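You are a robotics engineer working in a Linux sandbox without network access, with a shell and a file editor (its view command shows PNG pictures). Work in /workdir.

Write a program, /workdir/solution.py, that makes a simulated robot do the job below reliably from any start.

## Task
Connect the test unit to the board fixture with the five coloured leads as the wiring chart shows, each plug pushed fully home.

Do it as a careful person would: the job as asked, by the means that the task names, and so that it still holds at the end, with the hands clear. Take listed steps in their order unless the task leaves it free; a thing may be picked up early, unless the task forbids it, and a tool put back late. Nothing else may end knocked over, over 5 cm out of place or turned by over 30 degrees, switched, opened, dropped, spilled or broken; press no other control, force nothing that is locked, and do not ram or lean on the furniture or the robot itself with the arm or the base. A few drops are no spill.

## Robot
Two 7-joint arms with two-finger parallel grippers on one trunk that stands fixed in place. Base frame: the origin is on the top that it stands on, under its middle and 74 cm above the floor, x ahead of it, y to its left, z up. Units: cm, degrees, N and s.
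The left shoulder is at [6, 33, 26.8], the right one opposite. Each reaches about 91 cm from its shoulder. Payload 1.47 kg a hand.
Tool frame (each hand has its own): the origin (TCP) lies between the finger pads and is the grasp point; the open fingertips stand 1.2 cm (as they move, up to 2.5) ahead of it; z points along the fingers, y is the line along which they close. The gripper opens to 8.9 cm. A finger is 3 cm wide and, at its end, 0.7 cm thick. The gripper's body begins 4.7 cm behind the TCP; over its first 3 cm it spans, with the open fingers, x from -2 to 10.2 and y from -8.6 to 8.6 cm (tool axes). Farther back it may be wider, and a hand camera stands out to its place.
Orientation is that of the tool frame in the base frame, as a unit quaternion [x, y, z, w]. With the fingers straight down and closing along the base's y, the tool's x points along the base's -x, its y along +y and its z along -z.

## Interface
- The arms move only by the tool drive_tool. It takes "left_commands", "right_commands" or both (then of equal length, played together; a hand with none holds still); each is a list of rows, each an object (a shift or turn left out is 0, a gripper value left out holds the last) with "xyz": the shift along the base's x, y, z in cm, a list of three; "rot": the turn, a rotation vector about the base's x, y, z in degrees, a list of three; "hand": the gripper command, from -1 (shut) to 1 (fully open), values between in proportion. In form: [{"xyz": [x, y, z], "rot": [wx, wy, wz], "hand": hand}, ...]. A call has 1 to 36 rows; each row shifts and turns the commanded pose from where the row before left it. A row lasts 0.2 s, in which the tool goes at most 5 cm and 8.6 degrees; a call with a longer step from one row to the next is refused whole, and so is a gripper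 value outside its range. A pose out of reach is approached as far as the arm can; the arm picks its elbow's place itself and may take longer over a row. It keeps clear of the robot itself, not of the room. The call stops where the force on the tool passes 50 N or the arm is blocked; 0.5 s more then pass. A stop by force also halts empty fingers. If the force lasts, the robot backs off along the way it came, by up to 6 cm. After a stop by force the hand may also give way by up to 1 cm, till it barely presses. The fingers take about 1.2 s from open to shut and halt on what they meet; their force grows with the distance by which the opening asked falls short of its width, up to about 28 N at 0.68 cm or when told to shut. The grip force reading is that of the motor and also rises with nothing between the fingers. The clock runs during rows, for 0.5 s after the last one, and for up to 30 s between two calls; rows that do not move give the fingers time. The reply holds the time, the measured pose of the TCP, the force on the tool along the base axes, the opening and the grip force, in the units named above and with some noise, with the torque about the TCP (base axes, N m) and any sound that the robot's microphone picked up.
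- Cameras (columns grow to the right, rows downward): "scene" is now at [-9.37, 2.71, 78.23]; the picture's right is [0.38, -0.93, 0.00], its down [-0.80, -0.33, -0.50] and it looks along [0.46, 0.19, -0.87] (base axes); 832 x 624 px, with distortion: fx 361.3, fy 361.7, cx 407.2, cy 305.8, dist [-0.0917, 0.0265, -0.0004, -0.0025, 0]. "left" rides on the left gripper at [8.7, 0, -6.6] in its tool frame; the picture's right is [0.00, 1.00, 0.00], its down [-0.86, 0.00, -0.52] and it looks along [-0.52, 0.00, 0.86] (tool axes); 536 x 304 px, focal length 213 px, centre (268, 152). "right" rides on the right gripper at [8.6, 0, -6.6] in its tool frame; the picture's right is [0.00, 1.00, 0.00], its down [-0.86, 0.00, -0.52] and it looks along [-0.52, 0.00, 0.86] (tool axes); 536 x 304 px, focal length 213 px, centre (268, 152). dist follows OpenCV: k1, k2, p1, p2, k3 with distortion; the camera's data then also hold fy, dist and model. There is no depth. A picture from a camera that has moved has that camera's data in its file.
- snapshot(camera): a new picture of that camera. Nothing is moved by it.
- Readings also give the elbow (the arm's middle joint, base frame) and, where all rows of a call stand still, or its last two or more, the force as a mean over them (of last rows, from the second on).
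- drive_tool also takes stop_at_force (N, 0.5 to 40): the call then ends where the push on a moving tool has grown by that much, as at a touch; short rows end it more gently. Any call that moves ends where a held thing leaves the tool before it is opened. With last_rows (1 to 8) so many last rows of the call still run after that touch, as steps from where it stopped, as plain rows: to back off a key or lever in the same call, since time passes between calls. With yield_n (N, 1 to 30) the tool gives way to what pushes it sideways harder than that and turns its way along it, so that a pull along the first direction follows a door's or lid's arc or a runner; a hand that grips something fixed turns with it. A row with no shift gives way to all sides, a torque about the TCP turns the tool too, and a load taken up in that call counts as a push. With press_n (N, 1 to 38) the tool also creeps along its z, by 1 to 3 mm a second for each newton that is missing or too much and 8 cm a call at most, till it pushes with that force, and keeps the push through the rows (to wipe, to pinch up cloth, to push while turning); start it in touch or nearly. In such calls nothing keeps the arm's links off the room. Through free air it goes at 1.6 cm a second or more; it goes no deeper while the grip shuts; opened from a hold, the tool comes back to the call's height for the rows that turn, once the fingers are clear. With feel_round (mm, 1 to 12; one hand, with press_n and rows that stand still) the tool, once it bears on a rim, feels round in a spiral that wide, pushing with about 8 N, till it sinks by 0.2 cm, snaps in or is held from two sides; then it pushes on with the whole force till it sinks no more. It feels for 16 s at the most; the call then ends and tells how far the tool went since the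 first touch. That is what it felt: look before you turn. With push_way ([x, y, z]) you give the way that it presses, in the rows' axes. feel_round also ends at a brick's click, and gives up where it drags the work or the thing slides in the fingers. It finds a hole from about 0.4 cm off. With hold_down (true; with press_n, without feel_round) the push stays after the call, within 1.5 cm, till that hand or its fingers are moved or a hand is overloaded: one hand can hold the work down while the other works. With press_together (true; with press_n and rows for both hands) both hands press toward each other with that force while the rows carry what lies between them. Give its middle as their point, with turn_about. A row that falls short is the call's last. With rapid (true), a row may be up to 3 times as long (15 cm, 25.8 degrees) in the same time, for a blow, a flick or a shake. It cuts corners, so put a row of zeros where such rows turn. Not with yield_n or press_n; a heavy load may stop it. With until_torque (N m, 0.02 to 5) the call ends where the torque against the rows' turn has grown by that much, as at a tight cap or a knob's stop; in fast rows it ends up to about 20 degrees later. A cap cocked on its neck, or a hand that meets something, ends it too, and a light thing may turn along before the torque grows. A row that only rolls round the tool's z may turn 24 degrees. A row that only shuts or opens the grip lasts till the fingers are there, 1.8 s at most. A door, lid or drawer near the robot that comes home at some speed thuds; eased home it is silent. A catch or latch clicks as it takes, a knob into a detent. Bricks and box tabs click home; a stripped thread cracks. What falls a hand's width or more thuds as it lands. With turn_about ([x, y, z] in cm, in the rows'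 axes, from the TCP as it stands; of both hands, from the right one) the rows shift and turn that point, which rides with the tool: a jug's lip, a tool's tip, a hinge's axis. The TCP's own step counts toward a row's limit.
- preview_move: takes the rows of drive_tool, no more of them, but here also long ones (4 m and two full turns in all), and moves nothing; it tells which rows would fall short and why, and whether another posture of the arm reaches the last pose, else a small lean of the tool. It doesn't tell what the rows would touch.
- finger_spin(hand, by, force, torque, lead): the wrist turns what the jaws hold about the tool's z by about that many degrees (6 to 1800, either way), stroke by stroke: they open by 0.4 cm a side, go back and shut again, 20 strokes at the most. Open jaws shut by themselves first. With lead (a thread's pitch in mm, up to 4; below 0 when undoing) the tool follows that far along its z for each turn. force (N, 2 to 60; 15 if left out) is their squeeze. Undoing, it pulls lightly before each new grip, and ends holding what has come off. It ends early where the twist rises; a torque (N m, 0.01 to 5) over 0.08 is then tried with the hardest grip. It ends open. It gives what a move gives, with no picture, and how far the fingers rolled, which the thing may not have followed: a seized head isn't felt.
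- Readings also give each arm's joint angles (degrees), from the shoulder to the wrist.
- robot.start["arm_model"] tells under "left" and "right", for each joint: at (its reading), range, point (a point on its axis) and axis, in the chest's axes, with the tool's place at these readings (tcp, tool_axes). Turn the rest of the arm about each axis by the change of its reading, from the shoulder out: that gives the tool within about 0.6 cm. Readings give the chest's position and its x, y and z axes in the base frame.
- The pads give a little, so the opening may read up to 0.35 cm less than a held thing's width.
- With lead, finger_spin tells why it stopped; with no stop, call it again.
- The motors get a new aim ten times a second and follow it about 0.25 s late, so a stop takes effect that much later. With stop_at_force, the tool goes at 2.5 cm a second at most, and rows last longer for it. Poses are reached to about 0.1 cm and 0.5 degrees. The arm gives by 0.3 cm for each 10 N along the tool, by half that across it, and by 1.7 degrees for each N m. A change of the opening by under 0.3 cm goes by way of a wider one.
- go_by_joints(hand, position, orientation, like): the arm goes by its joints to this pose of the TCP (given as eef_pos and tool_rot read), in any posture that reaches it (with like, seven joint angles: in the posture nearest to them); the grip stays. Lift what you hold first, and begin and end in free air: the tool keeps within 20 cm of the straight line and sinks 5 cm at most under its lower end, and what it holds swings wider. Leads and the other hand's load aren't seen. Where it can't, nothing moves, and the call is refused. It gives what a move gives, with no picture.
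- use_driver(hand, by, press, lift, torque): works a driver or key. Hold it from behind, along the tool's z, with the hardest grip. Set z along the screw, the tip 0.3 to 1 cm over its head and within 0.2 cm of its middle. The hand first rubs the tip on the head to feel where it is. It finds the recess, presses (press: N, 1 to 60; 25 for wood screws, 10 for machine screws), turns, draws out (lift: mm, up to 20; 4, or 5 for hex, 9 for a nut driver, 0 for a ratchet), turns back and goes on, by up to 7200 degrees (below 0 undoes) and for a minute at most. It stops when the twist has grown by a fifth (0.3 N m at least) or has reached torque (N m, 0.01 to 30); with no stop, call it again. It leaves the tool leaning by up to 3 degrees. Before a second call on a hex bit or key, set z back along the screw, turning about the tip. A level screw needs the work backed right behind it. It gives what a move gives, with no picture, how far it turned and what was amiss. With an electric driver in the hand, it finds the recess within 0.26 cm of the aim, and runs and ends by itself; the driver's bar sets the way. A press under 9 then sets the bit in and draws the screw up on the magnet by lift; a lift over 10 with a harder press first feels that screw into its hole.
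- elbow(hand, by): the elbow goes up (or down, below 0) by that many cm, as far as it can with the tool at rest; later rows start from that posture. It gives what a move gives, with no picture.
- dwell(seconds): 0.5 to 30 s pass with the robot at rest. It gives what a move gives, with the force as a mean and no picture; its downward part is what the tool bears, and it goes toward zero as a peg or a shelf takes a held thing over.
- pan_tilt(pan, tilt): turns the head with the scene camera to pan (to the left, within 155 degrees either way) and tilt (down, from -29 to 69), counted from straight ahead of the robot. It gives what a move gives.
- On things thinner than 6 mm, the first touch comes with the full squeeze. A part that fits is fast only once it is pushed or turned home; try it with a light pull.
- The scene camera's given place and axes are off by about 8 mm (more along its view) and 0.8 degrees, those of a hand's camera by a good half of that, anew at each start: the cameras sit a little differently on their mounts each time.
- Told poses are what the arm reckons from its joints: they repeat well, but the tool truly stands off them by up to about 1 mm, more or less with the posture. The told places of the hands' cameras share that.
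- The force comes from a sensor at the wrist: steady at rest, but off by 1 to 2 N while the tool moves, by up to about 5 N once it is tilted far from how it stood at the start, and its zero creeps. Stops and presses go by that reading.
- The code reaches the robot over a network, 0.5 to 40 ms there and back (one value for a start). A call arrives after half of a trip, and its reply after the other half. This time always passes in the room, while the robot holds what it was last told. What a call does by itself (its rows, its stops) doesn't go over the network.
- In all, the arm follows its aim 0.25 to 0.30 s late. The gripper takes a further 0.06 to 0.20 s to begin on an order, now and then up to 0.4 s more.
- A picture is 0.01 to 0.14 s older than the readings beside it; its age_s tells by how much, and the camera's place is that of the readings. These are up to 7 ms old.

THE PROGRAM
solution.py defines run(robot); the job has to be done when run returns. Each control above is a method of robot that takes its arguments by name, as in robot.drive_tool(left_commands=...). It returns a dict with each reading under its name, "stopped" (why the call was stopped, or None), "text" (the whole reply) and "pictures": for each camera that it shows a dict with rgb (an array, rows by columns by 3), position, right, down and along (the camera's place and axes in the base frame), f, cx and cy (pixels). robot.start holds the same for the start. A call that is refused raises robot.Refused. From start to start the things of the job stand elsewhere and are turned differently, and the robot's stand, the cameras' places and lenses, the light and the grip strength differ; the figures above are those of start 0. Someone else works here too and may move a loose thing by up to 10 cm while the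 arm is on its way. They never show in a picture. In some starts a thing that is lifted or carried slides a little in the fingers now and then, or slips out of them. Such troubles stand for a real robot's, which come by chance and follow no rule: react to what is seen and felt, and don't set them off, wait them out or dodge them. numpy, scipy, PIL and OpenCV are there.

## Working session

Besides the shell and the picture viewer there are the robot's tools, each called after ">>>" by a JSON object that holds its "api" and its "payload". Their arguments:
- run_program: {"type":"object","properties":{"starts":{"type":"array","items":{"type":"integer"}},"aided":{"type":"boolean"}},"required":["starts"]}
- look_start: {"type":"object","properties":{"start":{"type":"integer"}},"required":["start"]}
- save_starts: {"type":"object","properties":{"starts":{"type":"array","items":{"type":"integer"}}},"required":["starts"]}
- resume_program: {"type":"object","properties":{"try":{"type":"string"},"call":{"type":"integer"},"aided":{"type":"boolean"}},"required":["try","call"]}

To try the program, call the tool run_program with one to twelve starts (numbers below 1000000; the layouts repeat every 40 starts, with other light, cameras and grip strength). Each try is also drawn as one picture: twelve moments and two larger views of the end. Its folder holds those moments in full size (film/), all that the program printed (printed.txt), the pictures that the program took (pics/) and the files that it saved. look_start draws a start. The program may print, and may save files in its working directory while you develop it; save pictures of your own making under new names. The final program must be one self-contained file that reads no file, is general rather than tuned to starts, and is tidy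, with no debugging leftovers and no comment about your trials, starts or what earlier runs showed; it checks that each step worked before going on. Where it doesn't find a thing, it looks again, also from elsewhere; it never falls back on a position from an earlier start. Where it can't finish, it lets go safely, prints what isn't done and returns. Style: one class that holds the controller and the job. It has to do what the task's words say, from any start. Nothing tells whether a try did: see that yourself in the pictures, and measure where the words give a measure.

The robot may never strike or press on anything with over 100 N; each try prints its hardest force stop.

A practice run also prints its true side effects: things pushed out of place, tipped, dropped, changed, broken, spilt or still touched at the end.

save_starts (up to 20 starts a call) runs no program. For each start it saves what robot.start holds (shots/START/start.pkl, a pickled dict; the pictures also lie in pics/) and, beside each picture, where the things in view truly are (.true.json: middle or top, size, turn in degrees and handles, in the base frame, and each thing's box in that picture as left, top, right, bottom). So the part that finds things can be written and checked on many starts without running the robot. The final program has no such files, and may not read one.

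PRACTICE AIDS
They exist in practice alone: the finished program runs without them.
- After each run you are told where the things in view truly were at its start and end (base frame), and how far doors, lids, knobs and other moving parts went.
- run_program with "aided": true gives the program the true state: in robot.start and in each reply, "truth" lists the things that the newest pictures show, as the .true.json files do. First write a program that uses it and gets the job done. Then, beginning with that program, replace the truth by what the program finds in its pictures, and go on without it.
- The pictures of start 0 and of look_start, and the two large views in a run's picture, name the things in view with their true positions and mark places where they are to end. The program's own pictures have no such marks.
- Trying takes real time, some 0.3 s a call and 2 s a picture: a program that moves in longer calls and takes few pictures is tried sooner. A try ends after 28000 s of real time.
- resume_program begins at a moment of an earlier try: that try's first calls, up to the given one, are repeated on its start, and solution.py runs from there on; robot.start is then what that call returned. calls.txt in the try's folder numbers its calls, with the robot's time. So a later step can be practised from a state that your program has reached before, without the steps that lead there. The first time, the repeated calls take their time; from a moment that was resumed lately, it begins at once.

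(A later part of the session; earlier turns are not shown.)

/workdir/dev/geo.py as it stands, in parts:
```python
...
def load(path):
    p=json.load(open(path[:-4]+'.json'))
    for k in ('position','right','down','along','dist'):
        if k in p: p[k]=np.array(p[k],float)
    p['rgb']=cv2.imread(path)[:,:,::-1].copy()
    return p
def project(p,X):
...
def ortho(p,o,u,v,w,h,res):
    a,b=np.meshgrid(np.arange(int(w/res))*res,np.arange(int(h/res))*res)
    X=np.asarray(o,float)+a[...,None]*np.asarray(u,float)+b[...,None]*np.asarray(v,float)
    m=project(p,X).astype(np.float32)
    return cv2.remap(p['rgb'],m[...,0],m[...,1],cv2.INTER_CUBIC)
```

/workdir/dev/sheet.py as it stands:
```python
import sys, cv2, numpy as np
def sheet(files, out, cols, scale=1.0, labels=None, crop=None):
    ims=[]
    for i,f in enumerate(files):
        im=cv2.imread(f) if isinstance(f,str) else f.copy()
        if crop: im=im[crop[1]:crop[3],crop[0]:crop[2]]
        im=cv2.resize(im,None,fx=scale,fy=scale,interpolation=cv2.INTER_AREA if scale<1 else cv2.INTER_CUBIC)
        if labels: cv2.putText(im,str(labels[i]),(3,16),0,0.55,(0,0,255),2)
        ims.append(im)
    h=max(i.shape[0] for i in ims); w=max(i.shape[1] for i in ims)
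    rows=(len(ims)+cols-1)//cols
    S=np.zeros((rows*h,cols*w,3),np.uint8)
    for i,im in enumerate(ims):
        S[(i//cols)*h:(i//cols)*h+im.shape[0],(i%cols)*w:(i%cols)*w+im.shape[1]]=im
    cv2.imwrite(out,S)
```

View /workdir/view/a.png

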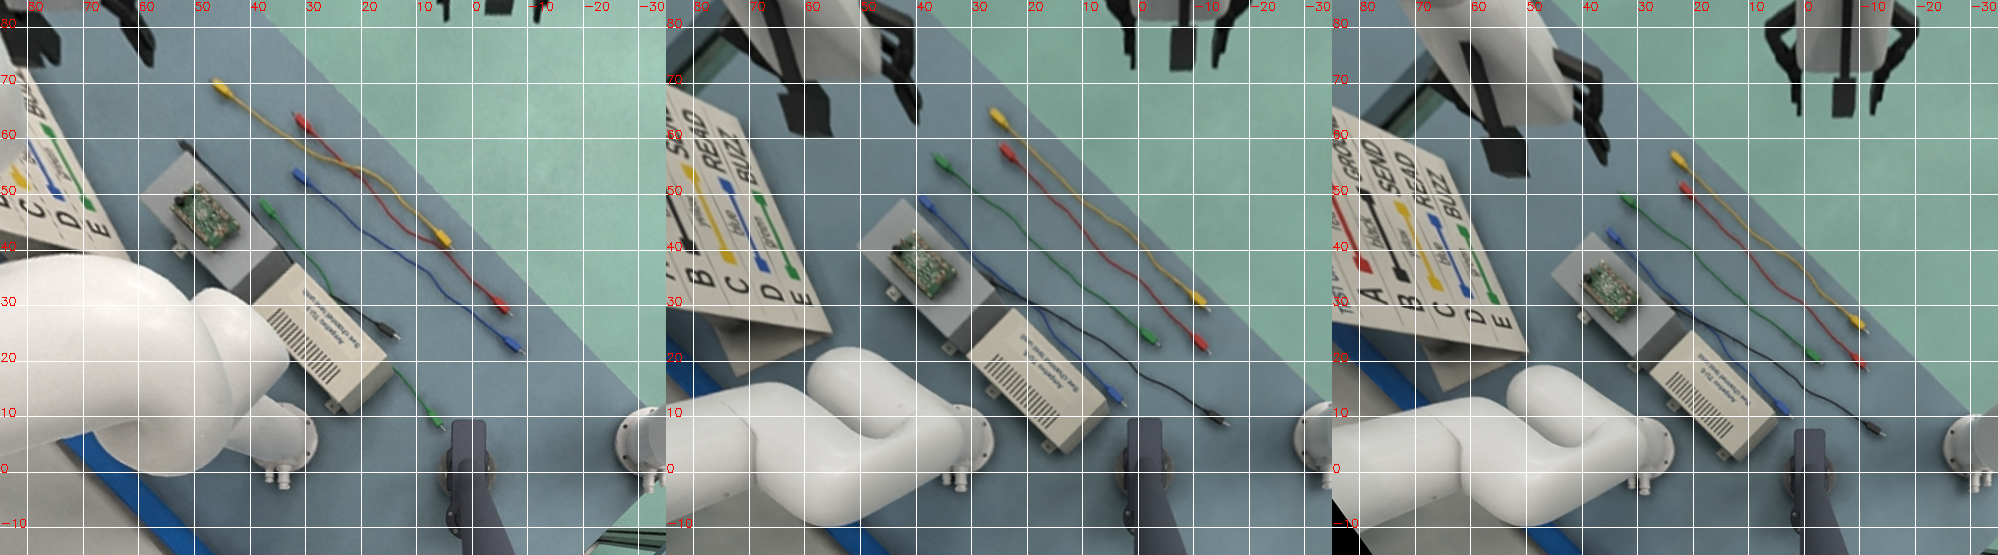

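```bash
cd /workdir; cat > solution.py <<'E'
import numpy as np, json
from scipy.spatial.transform import Rotation as Rot
def tool_R(head, tilt, side=-1):
    h=np.array([np.cos(np.radians(head)),np.sin(np.radians(head)),0]); up=np.array([0,0,1.])
    t=np.radians(tilt)
    z=np.sin(t)*h-np.cos(t)*up; x=side*(np.cos(t)*h+np.sin(t)*up)
    return np.stack([x,np.cross(z,x),z],1)
class J:
    def __init__(s,robot): s.r=robot; s.last=robot.start
    def pose(s,h): return np.array(s.last[h+'_eef_pos']),Rot.from_quat(s.last[h+'_tool_rot']).as_matrix()
    def move(s,h,p,R,hand=None,**kw):
        p0,R0=s.pose(h); d=np.array(p)-p0; w=Rot.from_matrix(R@R0.T).as_rotvec(degrees=True)
        n=int(max(1,np.ceil(np.linalg.norm(d)/4),np.ceil(np.linalg.norm(w)/8)))
        row={'xyz':(d/n).tolist(),'rot':(w/n).tolist()}
        if hand is not None: row['hand']=hand
        s.last=s.r.drive_tool(**{h+'_commands':[row]*n+[{}]*2},**kw)
        p1,R1=s.pose(h)
        print(h,'to',np.round(p,2),'err',np.round(p1-p,2),np.round(Rot.from_matrix(R1@R.T).as_rotvec(degrees=True),2),s.last['stopped'],s.last[h+'_joint angles'],'t',s.last['t'],list(s.last.get('pictures',{})))
    def snap(s,c):
        r=s.r.snapshot(camera=c); 
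        print('snap',c,r.get('t'),list(r.keys()))
        for t in r.get('truth',[]):
            if 'plug' not in t['name'] and 'lead' not in t['name']: print('   ',t)
        return r
def run(robot):
    j=J(robot)
    n=np.array([1,-1,0])/2**.5
    A=np.array([17,13,0.]); B=np.array([34,32,0.])
    j.move('right',[46,-2,30],tool_R(70,0))
    print(j.last['text'])
    j.move('right',(A+B)/2+n*20+[0,0,22],tool_R(135,10)); j.snap('right')
    j.move('right',(A+B)/2+n*14+[0,0,14],tool_R(135,25)); j.snap('right')
    j.move('right',A+n*5+[0,0,12],tool_R(135,25)); j.snap('right')
    j.move('right',B+n*5+[0,0,12],tool_R(135,25)); j.snap('right')
    j.move('right',B+n*5+[0,0,8],tool_R(135,15),hand=-0.4); j.snap('right'); j.snap('scene'); j.snap('left')
    j.move('right',[32,-10,12],tool_R(200,0),hand=1); j.snap('right')
    j.move('right',[26,-14,6],tool_R(225,0),hand=1); j.snap('right')
    j.move('right',[26,-14,6],tool_R(225,0),hand=-0.4); j.move('right',[26,-14,6],tool_R(225,0),hand=-0.4); j.snap('right');j.snap('scene')
E
```

```text
(no output)
```

>>> {"api": "run_program", "payload": {"starts": [5], "aided": true}}

```text
start 5: the program ran to its end; ended at 13 s after 21 calls; force stops 0; side effects: none; picture: runs/004_start5/film.png
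truly, at the start (base frame, cm): yellow test lead middle [46.7, 7.7, 0.3]; yellow plug middle [30.3, -10.0, 0.7], turned 90.0 degrees; yellow plug middle [63.1, 25.5, 0.7], turned 31.0 degrees; red test lead middle [39.9, 6.9, 0.3]; red plug middle [22.8, -10.2, 0.7], turned 40.0 degrees; red plug middle [57.1, 23.9, 0.7], turned 5.0 degrees; green test lead middle [39.7, 17.2, 0.3]; green plug middle [24.0, -1.2, 0.7], turned 37.0 degrees; green plug middle [55.4, 35.6, 0.7], turned 48.0 degrees; black test lead middle [22.7, 7.3, 0.4]; black plug middle [9.6, -13.0, 0.7], turned 167.0 degrees; black plug middle [34.8, 28.3, 0.7], turned 63.0 degrees; blue test lead middle [31.1, 21.6, 0.3]; blue plug middle [13.6, 4.9, 0.7], turned 11.0 degrees; blue plug middle [48.4, 38.5, 0.7], turned 10.0 degrees
truly, at the end (base frame, cm): yellow test lead middle [46.7, 7.7, 0.3]; yellow plug middle [30.3, -10.0, 0.7], turned 90.0 degrees; yellow plug middle [63.1, 25.5, 0.7], turned 31.0 degrees; red test lead middle [39.9, 6.9, 0.3]; red plug middle [22.8, -10.2, 0.7], turned 40.0 degrees; red plug middle [57.1, 23.9, 0.7], turned 5.0 degrees; green test lead middle [39.7, 17.2, 0.3]; green plug middle [24.0, -1.2, 0.7], turned 37.0 degrees; green plug middle [55.4, 35.6, 0.7], turned 48.0 degrees; black test lead middle [22.7, 7.3, 0.4]; black plug middle [9.6, -13.0, 0.7], turned 167.0 degrees; black plug middle [34.8, 28.3, 0.7], turned 63.0 degrees; blue test lead middle [31.1, 21.6, 0.3]; blue plug middle [13.6, 4.9, 0.7], turned 11.0 degrees; blue plug middle [48.4, 38.5, 0.7], turned 10.0 degrees
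9, 52.5]
right_eef_pos: [45.96, -2.04, 30.0]
right_tool_rot: [-0.575, 0.818, -0.001, 0.0]
right_wrist_force: [0.5, 0.2, 0.0]
right_mean force: [0.32, -0.75, 0.04]
right_torque: [-0.01, 0.08, 0.0]
right_opening: 8.88
right_finger_force: 0.0
right_joint angles: [-27.7, 56.1, 105.2, 94.5, -54.4, 100.1, -175.5]
right_elbow: [29.2, -39.49, 44.31]
right joints allow a turn about the tool's z of: [360.0, 0.0]
chest position: [-0.02, -0.01, 26.79]
chest axes: [[1.0, 0.0, 0.0], [0.0, 1.0, 0.0], [0.0, 0.0, 1.0]]
head pan, tilt: [7.7, 63.0]
right to [39.64  8.36 22.  ] err [ 5.05 -8.32  6.37] [ -8.07  -1.38 -51.86] None [-7.6, 92.1, 132.8, 94.7, -87.1, 130.5, -175.2] t 4.1 []
snap right None ['stopped', 'text', 'taken', 'truth', 'pictures']
right to [35.4 12.6 14. ] err [  9.22 -12.43  14.28] [-22.78  -6.75 -50.7 ] None [-5.1, 94.3, 135.5, 94.6, -90.1, 133.6, -175.4] t 5.0 []
snap right None ['stopped', 'text', 'taken', 'truth', 'pictures']
right to [20.54  9.46 12.  ] err [23.33 -9.11 15.62] [-22.41  -6.7  -49.56] None [-6.8, 94.5, 133.8, 96.8, -88.3, 131.5, -175.3] t 5.8 []
snap right None ['stopped', 'text', 'taken', 'truth', 'pictures']
right to [37.54 28.46 12.  ] err [  6.29 -28.01  15.54] [-22.37  -6.59 -49.55] None [-6.7, 94.6, 133.7, 96.8, -88.3, 131.4, -175.2] t 6.7 []
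snap right None ['stopped', 'text', 'taken', 'truth', 'pictures']
right to [37.54 28.46  8.  ] err [  6.23 -27.95  19.44] [-12.47  -2.43 -49.74] None [-6.2, 95.5, 134.5, 96.7, -88.7, 131.9, -175.3] t 8.1 []
snap right None ['stopped', 'text', 'taken', 'truth', 'pictures']
snap scene None ['stopped', 'text', 'taken', 'truth', 'pictures']
snap left None ['stopped', 'text', 'taken', 'truth', 'pictures']
right to [ 32 -10  12] err [11.78 10.51 15.45] [   0.25    4.06 -115.15] None [-6.2, 95.5, 134.5, 96.7, -88.7, 131.9, -175.3] t 9.6 []
snap right None ['stopped', 'text', 'taken', 'truth', 'pictures']
right to [ 26 -14   6] err [17.78 14.52 21.45] [  -0.69    4.39 -140.14] None [-6.2, 95.5, 134.5, 96.7, -88.7, 131.9, -175.3] t 10.4 []
snap right None ['stopped', 'text', 'taken', 'truth', 'pictures']
right to [ 26 -14   6] err [17.77 14.51 21.44] [  -0.69    4.39 -140.14] None [-6.2, 95.5, 134.5, 96.7, -88.7, 131.9, -175.3] t 11.8 []
right to [ 26 -14   6] err [17.77 14.51 21.44] [  -0.69    4.39 -140.14] None [-6.2, 95.5, 134.5, 96.7, -88.7, 131.9, -175.3] t 12.6 []
snap right None ['stopped', 'text', 'taken', 'truth', 'pictures']
snap scene None ['stopped', 'text', 'taken', 'truth', 'pictures']
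```

```bash
cd /workdir; ls runs/004_start5 runs/004_start5/pics | head -60; cat runs/004_start5/calls.txt | cut -c1-200 | head -8; cat > solution.py <<'E'
import numpy as np, json
from scipy.spatial.transform import Rotation as Rot
def tool_R(head, tilt, side=-1):
    h=np.array([np.cos(np.radians(head)),np.sin(np.radians(head)),0]); up=np.array([0,0,1.])
    t=np.radians(tilt)
    z=np.sin(t)*h-np.cos(t)*up; x=side*(np.cos(t)*h+np.sin(t)*up)
    return np.stack([x,np.cross(z,x),z],1)
class J:
    def __init__(s,robot): s.r=robot; s.last=robot.start
    def pose(s,h): return np.array(s.last[h+'_eef_pos']),Rot.from_quat(s.last[h+'_tool_rot']).as_matrix()
    def move(s,h,p,R,hand=None,**kw):
        p0,R0=s.pose(h); d=np.array(p)-p0; w=Rot.from_matrix(R@R0.T).as_rotvec(degrees=True)
        n=int(max(1,np.ceil(np.linalg.norm(d)/4),np.ceil(np.linalg.norm(w)/8)))
        row={'xyz':(d/n).tolist(),'rot':(w/n).tolist()}
        if hand is not None: row['hand']=hand
        s.last=s.r.drive_tool(**{h+'_commands':[row]*n+[{}]*2},**kw)
        p1,R1=s.pose(h)
        print(h,'to',np.round(p,2),'err',np.round(p1-p,2),np.round(Rot.from_matrix(R1@R.T).as_rotvec(degrees=True),2),s.last['stopped'],s.last[h+'_joint angles'],'t',s.last['t'],list(s.last.get('pictures',{})))
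    def snap(s,c):
        r=s.r.snapshot(camera=c); 
        for t in r.get('truth',[]):
            if 'plug' not in t['name'] and 'lead' not in t['name']: print('   ',t)
        return r
def run(robot):
    j=J(robot)
    n=np.array([1,-1,0])/2**.5
    A=np.array([17,13,0.]); B=np.array([34,32,0.])
    j.move('right',[46,-2,30],tool_R(-110,0))
    j.move('right',(A+B)/2+n*20+[0,0,22],tool_R(135,10)); j.snap('right')
    j.move('right',(A+B)/2+n*14+[0,0,14],tool_R(135,25)); j.snap('right')
    j.move('right',A+n*5+[0,0,12],tool_R(135,25)); j.snap('right')
    j.move('right',B+n*5+[0,0,12],tool_R(135,25)); j.snap('right')
    j.move('right',B+n*5+[0,0,8],tool_R(135,15),hand=-0.4); j.snap('right'); j.snap('scene'); j.snap('left')
    j.move('right',[32,-10,12],tool_R(200,0),hand=1); j.snap('right')
    j.move('right',[23,-10,6],tool_R(225,0),hand=1); j.snap('right')
    j.move('right',[23,-10,6],tool_R(225,0),hand=-0.4); j.move('right',[23,-10,6],tool_R(225,0),hand=-0.4); j.snap('right');j.snap('scene')
    print(j.last['text'])
E
```

```text
runs/004_start5:
calls.txt
film
film.png
pics
printed.txt
solution.py

runs/004_start5/pics:
000_left.json
000_left.png
000_right.json
000_right.png
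000_scene.json
000_scene.png
003_right.json
003_right.png
005_right.json
005_right.png
008_right.json
008_right.png
010_right.json
010_right.png
012_right.json
012_right.png
013_scene.json
013_scene.png
014_left.json
014_left.png
016_right.json
016_right.png
018_right.json
018_right.png
021_right.json
021_right.png
022_scene.json
022_scene.png
1 3.1 s drive_tool
2 4.1 s drive_tool
3 4.2 s snapshot
4 5.0 s drive_tool
5 5.0 s snapshot
6 5.8 s drive_tool
7 5.8 s snapshot
8 6.7 s drive_tool
```

>>> {"api": "run_program", "payload": {"starts": [5], "aided": true}}

```text
start 5: the program ran to its end; ended at 24 s after 21 calls; force stops 0; side effects: none; picture: runs/005_start5/film.png
truly, at the start (base frame, cm): yellow test lead middle [46.7, 7.7, 0.3]; yellow plug middle [30.3, -10.0, 0.7], turned 90.0 degrees; yellow plug middle [63.1, 25.5, 0.7], turned 31.0 degrees; red test lead middle [39.9, 6.9, 0.3]; red plug middle [22.8, -10.2, 0.7], turned 40.0 degrees; red plug middle [57.1, 23.9, 0.7], turned 5.0 degrees; green test lead middle [39.7, 17.2, 0.3]; green plug middle [24.0, -1.2, 0.7], turned 37.0 degrees; green plug middle [55.4, 35.6, 0.7], turned 48.0 degrees; black test lead middle [22.7, 7.3, 0.4]; black plug middle [9.6, -13.0, 0.7], turned 167.0 degrees; black plug middle [34.8, 28.3, 0.7], turned 63.0 degrees; blue test lead middle [31.1, 21.6, 0.3]; blue plug middle [13.6, 4.9, 0.7], turned 11.0 degrees; blue plug middle [48.4, 38.5, 0.7], turned 10.0 degrees
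truly, at the end (base frame, cm): yellow test lead middle [46.7, 7.7, 0.3]; yellow plug middle [30.3, -10.0, 0.7], turned 90.0 degrees; yellow plug middle [63.1, 25.5, 0.7], turned 31.0 degrees; red test lead middle [39.9, 6.9, 0.3]; red plug middle [22.8, -10.2, 0.7], turned 40.0 degrees; red plug middle [57.1, 23.9, 0.7], turned 5.0 degrees; green test lead middle [39.7, 17.2, 0.3]; green plug middle [24.0, -1.2, 0.7], turned 37.0 degrees; green plug middle [55.4, 35.6, 0.7], turned 48.0 degrees; black test lead middle [22.7, 7.3, 0.4]; black plug middle [9.6, -13.0, 0.7], turned 167.0 degrees; black plug middle [34.8, 28.3, 0.7], turned 63.0 degrees; blue test lead middle [31.1, 21.6, 0.3]; blue plug middle [13.6, 4.9, 0.7], turned 11.0 degrees; blue plug middle [48.4, 38.5, 0.7], turned 10.0 degrees
 None [43.7, 12.0, 3.7, 103.9, 10.2, 64.1, 87.6] t 7.8 []
right to [35.4 12.6 14. ] err [ 0.03  0.02 -0.04] [-0.14 -0.06 -0.03] None [41.1, 18.9, 8.3, 110.7, 28.5, 52.3, 76.0] t 9.5 []
right to [20.54  9.46 12.  ] err [-0.05 -0.    0.  ] [-0.03 -0.1  -0.05] None [47.4, 2.1, 15.9, 137.2, 38.3, 39.0, 78.5] t 11.3 []
right to [37.54 28.46 12.  ] err [ 0.08 -0.09 -0.03] [0.33 0.11 0.03] None [50.9, 47.2, 7.4, 70.0, 22.5, 60.0, 89.8] t 13.8 []
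    {'name': 'wiring chart', 'centre': [40.7, 72.7, 13.3], 'size': [42.0, 19.3, 26.5], 'yaw': 24.0, 'tilt': 0, 'foot_top_z': [0.0, 26.5]}
right to [37.54 28.46  8.  ] err [-0.01  0.05  0.13] [ 0.16 -0.28  0.16] None [31.9, 60.7, 46.7, 66.9, -28.7, 61.4, 116.7] t 16.1 []
    {'name': 'wiring chart', 'centre': [40.7, 72.7, 13.3], 'size': [42.0, 19.3, 26.5], 'yaw': 24.0, 'tilt': 0, 'foot_top_z': [0.0, 26.5]}
    {'name': 'wiring chart', 'centre': [40.7, 72.7, 13.3], 'size': [42.0, 19.3, 26.5], 'yaw': 24.0, 'tilt': 0, 'foot_top_z': [0.0, 26.5]}
    {'name': 'wiring chart', 'centre': [40.7, 72.7, 13.3], 'size': [42.0, 19.3, 26.5], 'yaw': 24.0, 'tilt': 0, 'foot_top_z': [0.0, 26.5]}
right to [ 32 -10  12] err [ 0.02  0.03 -0.06] [-0.41 -0.31 -0.08] None [-68.9, 35.5, 111.2, 147.9, -42.0, 55.0, 54.0] t 19.2 []
right to [ 23 -10   6] err [-0.01 -0.06 -0.01] [ 0.32  0.13 -0.23] None [-65.0, 36.9, 109.0, 162.0, -52.5, 45.3, 45.9] t 21.1 []
right to [ 23 -10   6] err [-0.04  0.04 -0.03] [-0.15  0.06  0.13] None [-64.2, 36.4, 108.9, 161.6, -52.1, 45.6, 45.8] t 22.3 []
right to [ 23 -10   6] err [ 0.06 -0.04  0.1 ] [-0.15  0.06  0.13] None [-64.6, 36.8, 109.1, 161.5, -52.1, 46.0, 45.6] t 23.5 []
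t: 23.5
left_eef_pos: [35.56, 29.66, 32.17]
left_tool_rot: [0.0, 1.0, 0.0, 0.0]
left_wrist_force: [0.1, -0.2, 0.0]
left_mean force: [0.1, -0.09, -0.02]
left_torque: [0.04, 0.02, 0.0]
left_opening: 8.88
left_finger_force: 0.0
left_joint angles: [38.7, -39.6, -22.6, 132.7, -14.3, 84.8, -157.7]
left_elbow: [-4.41, 43.89, 52.5]
right_eef_pos: [23.06, -10.04, 6.1]
right_tool_rot: [0.924, 0.384, -0.001, 0.001]
right_wrist_force: [0.1, -0.1, -0.3]
right_mean force: [0.0, -0.04, -0.31]
right_torque: [0.01, 0.01, 0.0]
right_opening: 2.67
right_finger_force: 0.0
right_joint angles: [-64.6, 36.8, 109.1, 161.5, -52.1, 46.0, 45.6]
right_elbow: [17.4, -45.51, 51.31]
right joints allow a turn about the tool's z of: [150.0, -230.0]
chest position: [-0.02, -0.01, 26.79]
chest axes: [[1.0, 0.0, 0.0], [0.0, 1.0, 0.0], [0.0, 0.0, 1.0]]
head pan, tilt: [7.7, 63.0]
```

```bash
cd /workdir; python3 -c "
import sys,glob; sys.path.insert(0,'dev')
from sheet import *
f=sorted(glob.glob('runs/005_start5/pics/*_right.png'))[1:]
sheet(f[:4],'view/a.png',2,1.8,[x[-13:] for x in f[:4]])
sheet(f[4:],'view/b.png',2,1.8,[x[-13:] for x in f[4:]])
"; ls runs/005_start5/film
```

```text
00_0s.png
01_8s.png
02_8s.png
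03_14s.png
04_14s.png
05_16s.png
06_16s.png
07_22s.png
08_22s.png
09_24s.png
10_24s.png
11_24s.png
```

View /workdir/view/a.png

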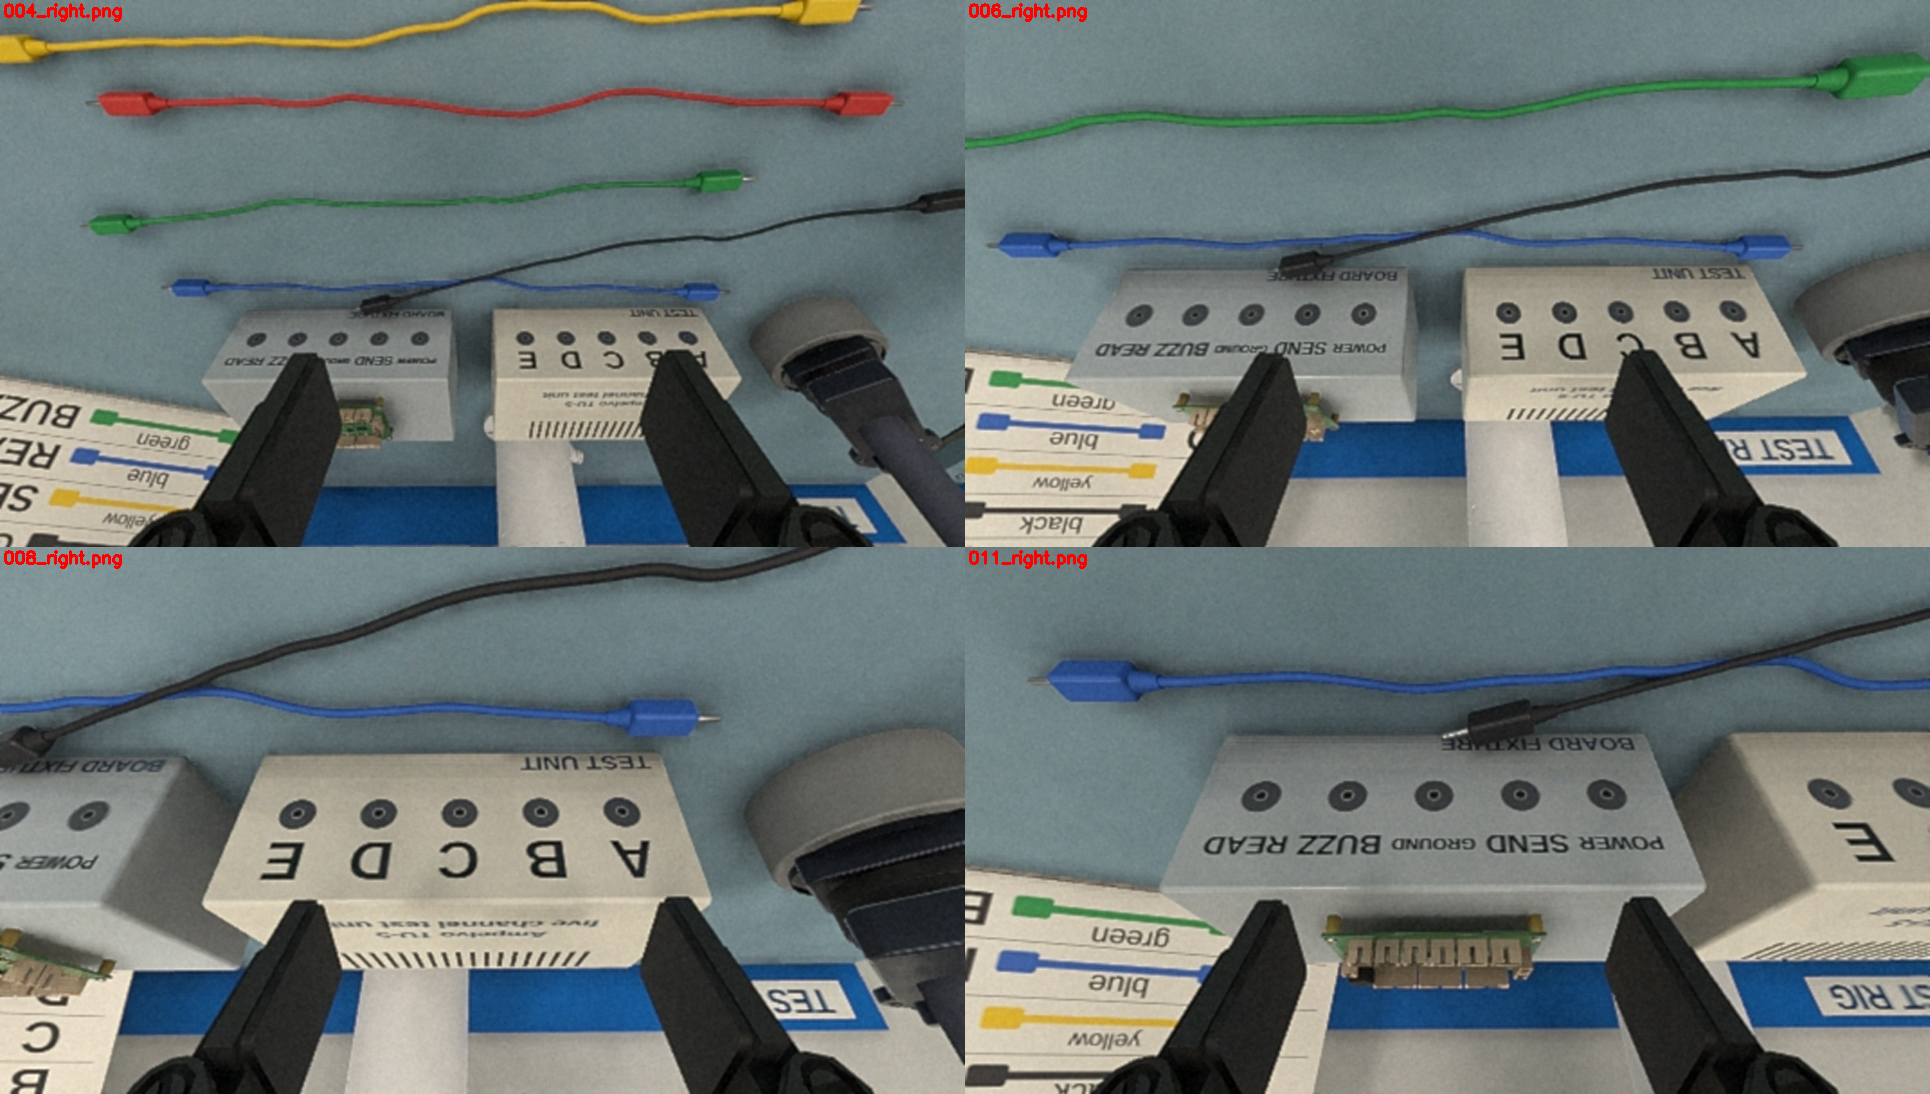

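View /workdir/view/b.png

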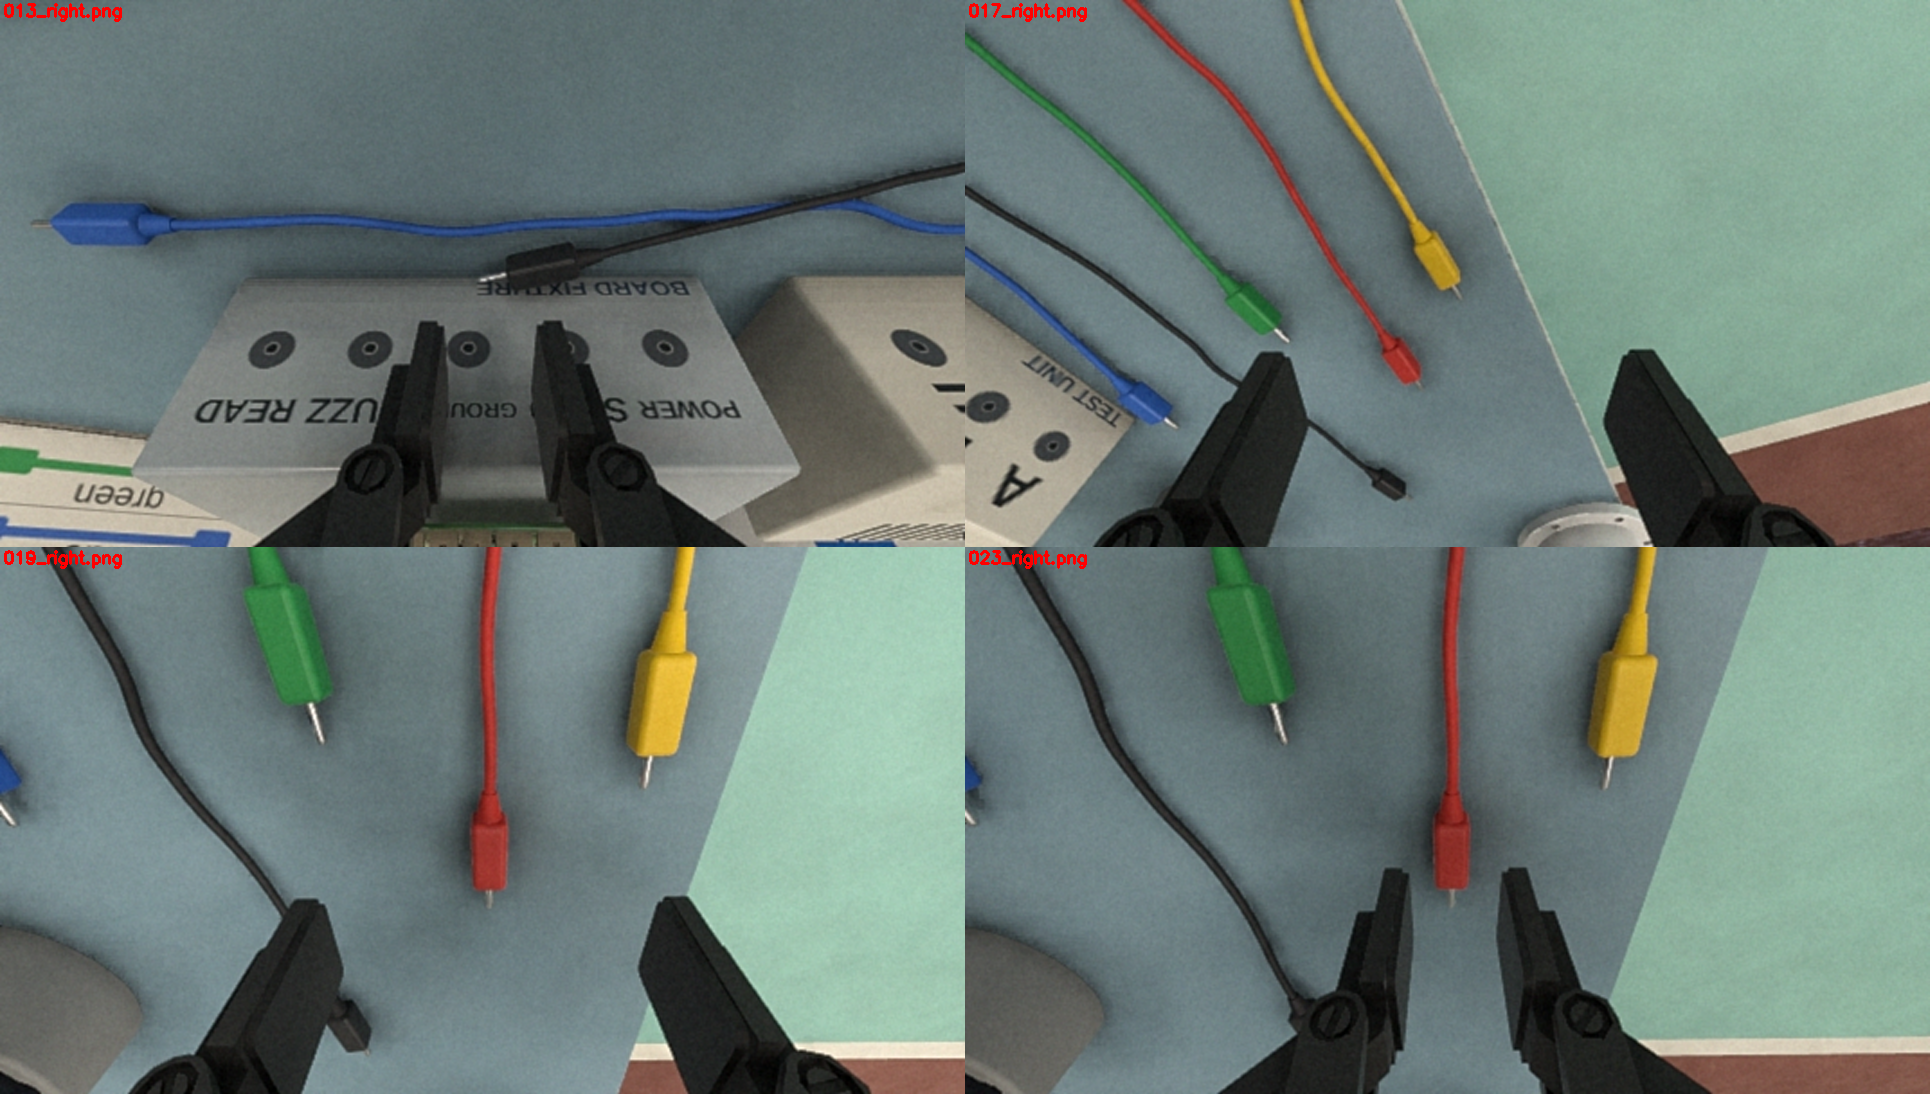

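View /workdir/runs/005_start5/film.png

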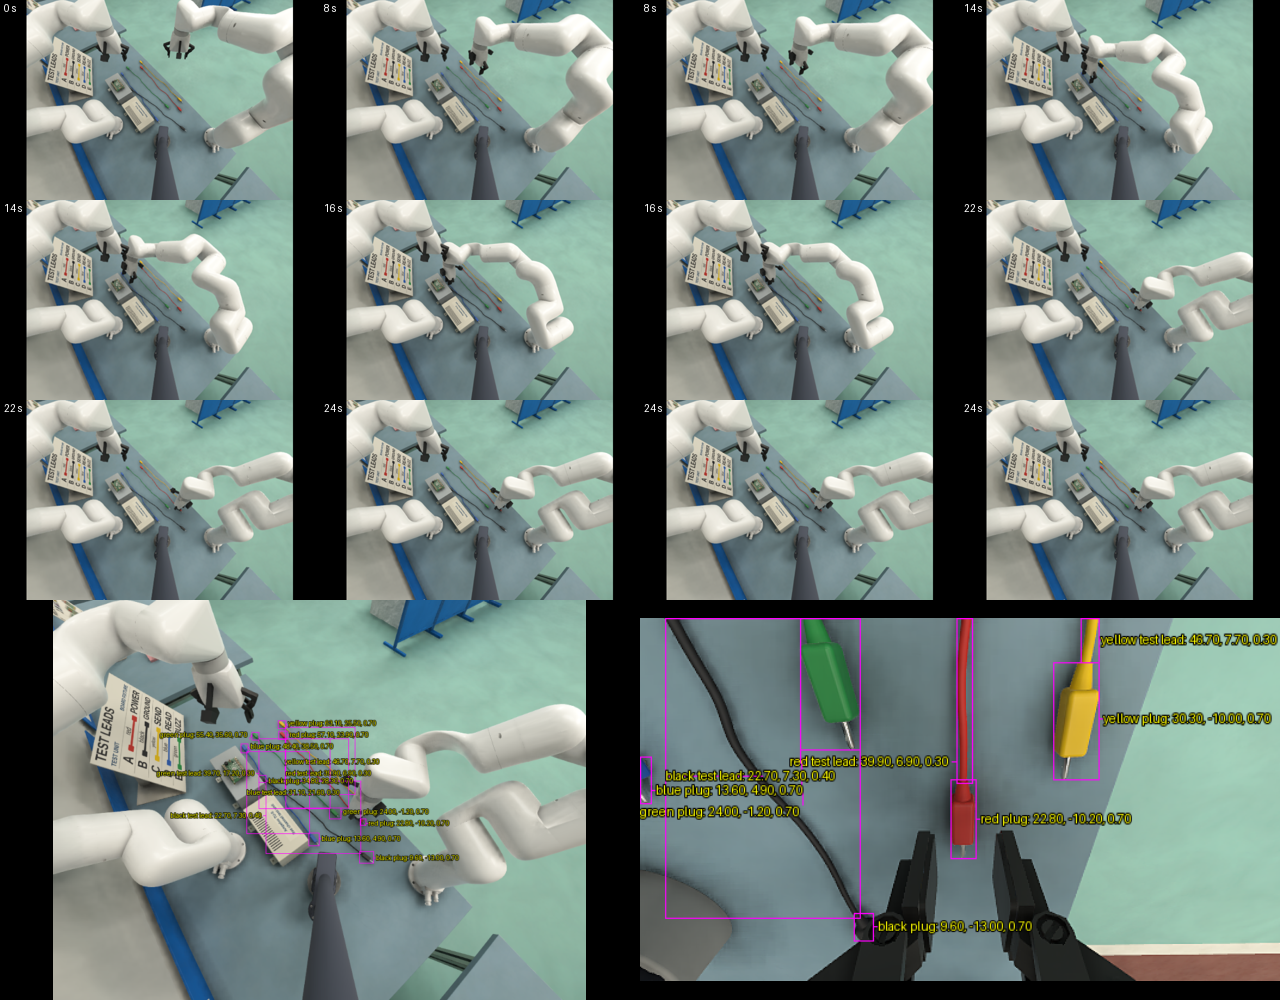

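```bash
cd /workdir; cat > dev/ba0.py <<'E'
import sys; sys.path.insert(0,'/workdir/dev')
from geo import *
from scipy.optimize import least_squares
from scipy.spatial.transform import Rotation as Rot
D='/workdir/runs/005_start5/pics/'
# rough clicks in sheet coords (scale 1.8); socket index 0..4 = A..E, 5..9 fixture from POWER
clicks={'004':[(689,339),(648,339),(607,339),(566,339),(525,339),(420,339),(379,339),(338,339),(298,339),(256,339)],
'006':[(1732-965,311),(1676-965,311),(1620-965,312),(1564-965,312),(1508-965,313),(1363-965,314),(1307-965,314),(1251-965,314),(1195-965,315),(1138-965,315)],
'008':[(621,812-547),(540,812-547),(459,813-547),(378,813-547),(297,814-547),(88,815-547)],
'011':[None]*4+[(1829-965,793-547),(1606-965,795-547),(1520-965,795-547),(1433-965,795-547),(1347-965,796-547),(1260-965,796-547)],
'013':[None]*4+[(918,347),(665,348),None,None,(370,349),(271,349)],
'017':[(1051-965,446),(987-965,406)]}
obs=[]
for k,c in clicks.items():
    p=load(D+k+'_right.png'); g=cv2.cvtColor(p['rgb'],cv2.COLOR_RGB2GRAY)
    for i,uv in enumerate(c):
        if uv is None: continue
        obs.append((p,i,(np.array(uv)+.5)/1.8-.5))
def cam(p,x):
    R=np.stack([p['right'],p['down'],p['along']],1)
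    R2=R@Rot.from_rotvec(x[3:6],degrees=True).as_matrix()
    return dict(p,position=p['position']+R@x[:3],right=R2[:,0],down=R2[:,1],along=R2[:,2],f=p['f']*(1+x[6]/100))
def res(x):
    S=x[7:].reshape(10,3)
    r=[project(cam(p,x),S[i])-uv for p,i,uv in obs]
    return np.r_[np.ravel(r)/.4,x[:3]/.5,x[3:6]/.5,x[6]/.5]
x0=np.r_[np.zeros(7),np.ravel([[10+3*i,8+3*i,4.5] for i in range(10)])]
o=least_squares(res,x0); print(o.x[:7].round(2),np.std(o.fun[:-7])*.4); S=o.x[7:].reshape(10,3); print(S.round(2)); print(np.linalg.norm(np.diff(S,axis=0),axis=1).round(2))
ims=[]
for k,a in (('008',0),('011',5)):
    p=cam(load(D+k+'_right.png'),o.x); u=S[a+4]-S[a]; u[2]=0; u/=np.linalg.norm(u); print(np.degrees(np.arctan2(u[1],u[0])))
    c=S[a:a+5].mean(0)
    im=ortho(p,[c[0]-u[0]*11,c[1]-u[1]*11,12],u,[0,0,-1],22,13,0.025)[:,:,::-1].copy()
    for z in range(0,12): cv2.putText(im,f'-{z}',(0,int((12-z)/.025)+4),0,.4,(0,0,255))
    for x in range(-10,11): cv2.line(im,(int((11+x)/.025),0),(int((11+x)/.025),10),(0,0,255)); cv2.putText(im,f'{x}',(int((11+x)/.025)-5,22),0,.4,(0,0,255))
    ims.append(im)
p=cam(load(D+'019_right.png'),o.x)
for z in (0.65,1.3):
    ims.append(ortho(p,[36,6,z],[0,-1,0],[-1,0,0],22,18,0.025)[:520+200,:,::-1].copy())
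from sheet import sheet
sheet(ims,'/workdir/view/a.png',2)
E
python3 dev/ba0.py
```

```text
[ 0.06  0.27  0.19  0.13 -0.09  0.32  0.36] 0.16648643262088791
[[12.66  7.99  3.83]
 [15.45 10.67  3.85]
 [18.17 13.35  3.9 ]
 [20.89 16.02  3.9 ]
 [23.61 18.67  3.94]
 [30.54 25.57  3.98]
 [33.23 28.25  3.98]
 [35.9  30.98  3.93]
 [38.57 33.59  3.99]
 [41.3  36.21  4.03]]
[3.86 3.82 3.81 3.8  9.78 3.8  3.82 3.74 3.78]
44.275734204843786
44.69711253906225
```

View /workdir/view/a.png

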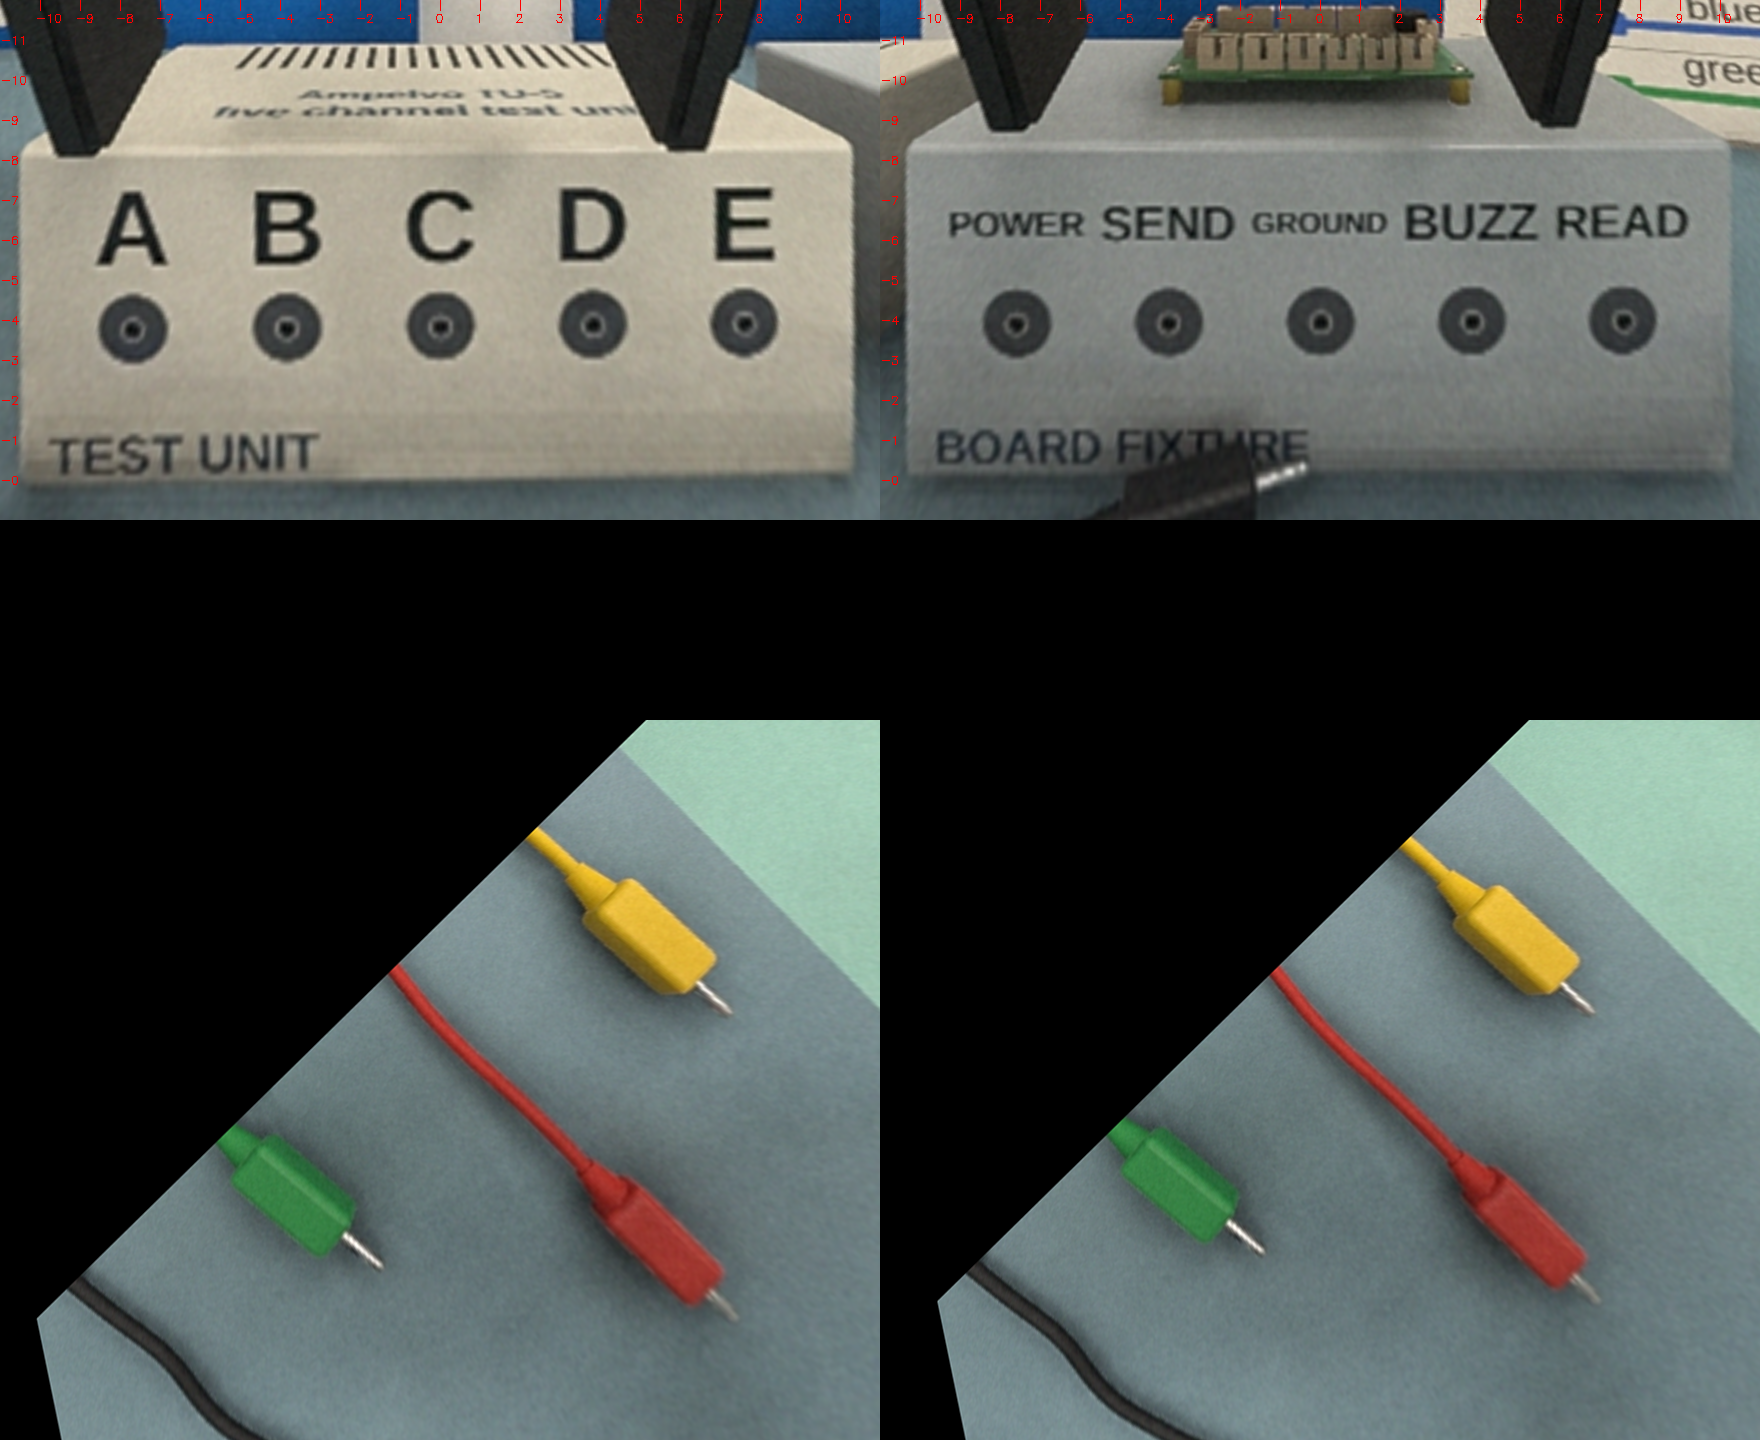

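```bash
cd /workdir; python3 - <<'E'
import re
s=open('dev/ba0.py').read()
s=s.replace("return np.r_[np.ravel(r)/.4,","pf=load(D+'023_right.png') if 'PF' not in globals() else PF; globals()['PF']=pf; Rt=Rot.from_quat([0.924,0.384,-0.001,0.001]).as_matrix(); fm=project(cam(pf,x),np.array([23.06,-10.04,6.1])+Rt@[1.5,0,2.5]); globals()['FM']=fm\n    return np.r_[np.ravel(r)/.4,(fm[0]-272.1)/.3,")
s=s[:s.index('ims=[]')]+"print(FM)"
exec(s)
E
cat > dev/exp_head.py <<'E'
import numpy as np, json, time
from scipy.spatial.transform import Rotation as Rot
def tool_R(head, tilt, side=-1):
    h=np.array([np.cos(np.radians(head)),np.sin(np.radians(head)),0]); up=np.array([0,0,1.])
    t=np.radians(tilt)
    z=np.sin(t)*h-np.cos(t)*up; x=side*(np.cos(t)*h+np.sin(t)*up)
    return np.stack([x,np.cross(z,x),z],1)
def hv(a): return np.array([np.cos(np.radians(a)),np.sin(np.radians(a)),0])
class J:
    def __init__(s,robot): s.r=robot; s.last=robot.start
    def pose(s,h): return np.array(s.last[h+'_eef_pos']),Rot.from_quat(s.last[h+'_tool_rot']).as_matrix()
    def show(s,h,tag=''):
        l=s.last
        print(tag,l[h+'_eef_pos'],'F',l.get(h+'_mean force',l[h+'_wrist_force']),'T',l[h+'_torque'],'open',l[h+'_opening'],l[h+'_finger_force'],l['stopped'],'t',l['t'],[x for x in l['text'].split('\n') if 'sound' in x or 'heard' in x or 'click' in x])
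    def move(s,h,p,R,hand=None,step=4,still=2,**kw):
        p0,R0=s.pose(h); d=np.array(p)-p0; w=Rot.from_matrix(R@R0.T).as_rotvec(degrees=True)
        n=int(max(1,np.ceil(np.linalg.norm(d)/step),np.ceil(np.linalg.norm(w)/8)))
        row={'xyz':(d/n).tolist(),'rot':(w/n).tolist()}
        if hand is not None: row['hand']=hand
        s.last=s.r.drive_tool(**{h+'_commands':[row]*n+[{}]*still},**kw)
        p1,R1=s.pose(h)
        s.show(h,f'err {np.round(p1-p,2)} {np.round(Rot.from_matrix(R1@R.T).as_rotvec(degrees=True),2)}')
    def rows(s,h,rows,**kw):
        s.last=s.r.drive_tool(**{h+'_commands':rows},**kw); s.show(h,'rows')
    def snap(s,c): return s.r.snapshot(camera=c)
E
```

```text
[-0.3   0.09  0.33  0.1   0.04  0.41  0.2 ] 0.22111503736270222
[[12.98  8.16  3.74]
 [15.72 10.83  3.74]
 [18.44 13.51  3.76]
 [21.13 16.19  3.73]
 [23.83 18.86  3.77]
 [30.74 25.78  3.76]
 [33.43 28.48  3.76]
 [36.1  31.22  3.69]
 [38.77 33.88  3.72]
 [41.51 36.53  3.74]]
[3.82 3.82 3.8  3.79 9.78 3.81 3.83 3.77 3.81]
[271.95405902 178.23731066]
```

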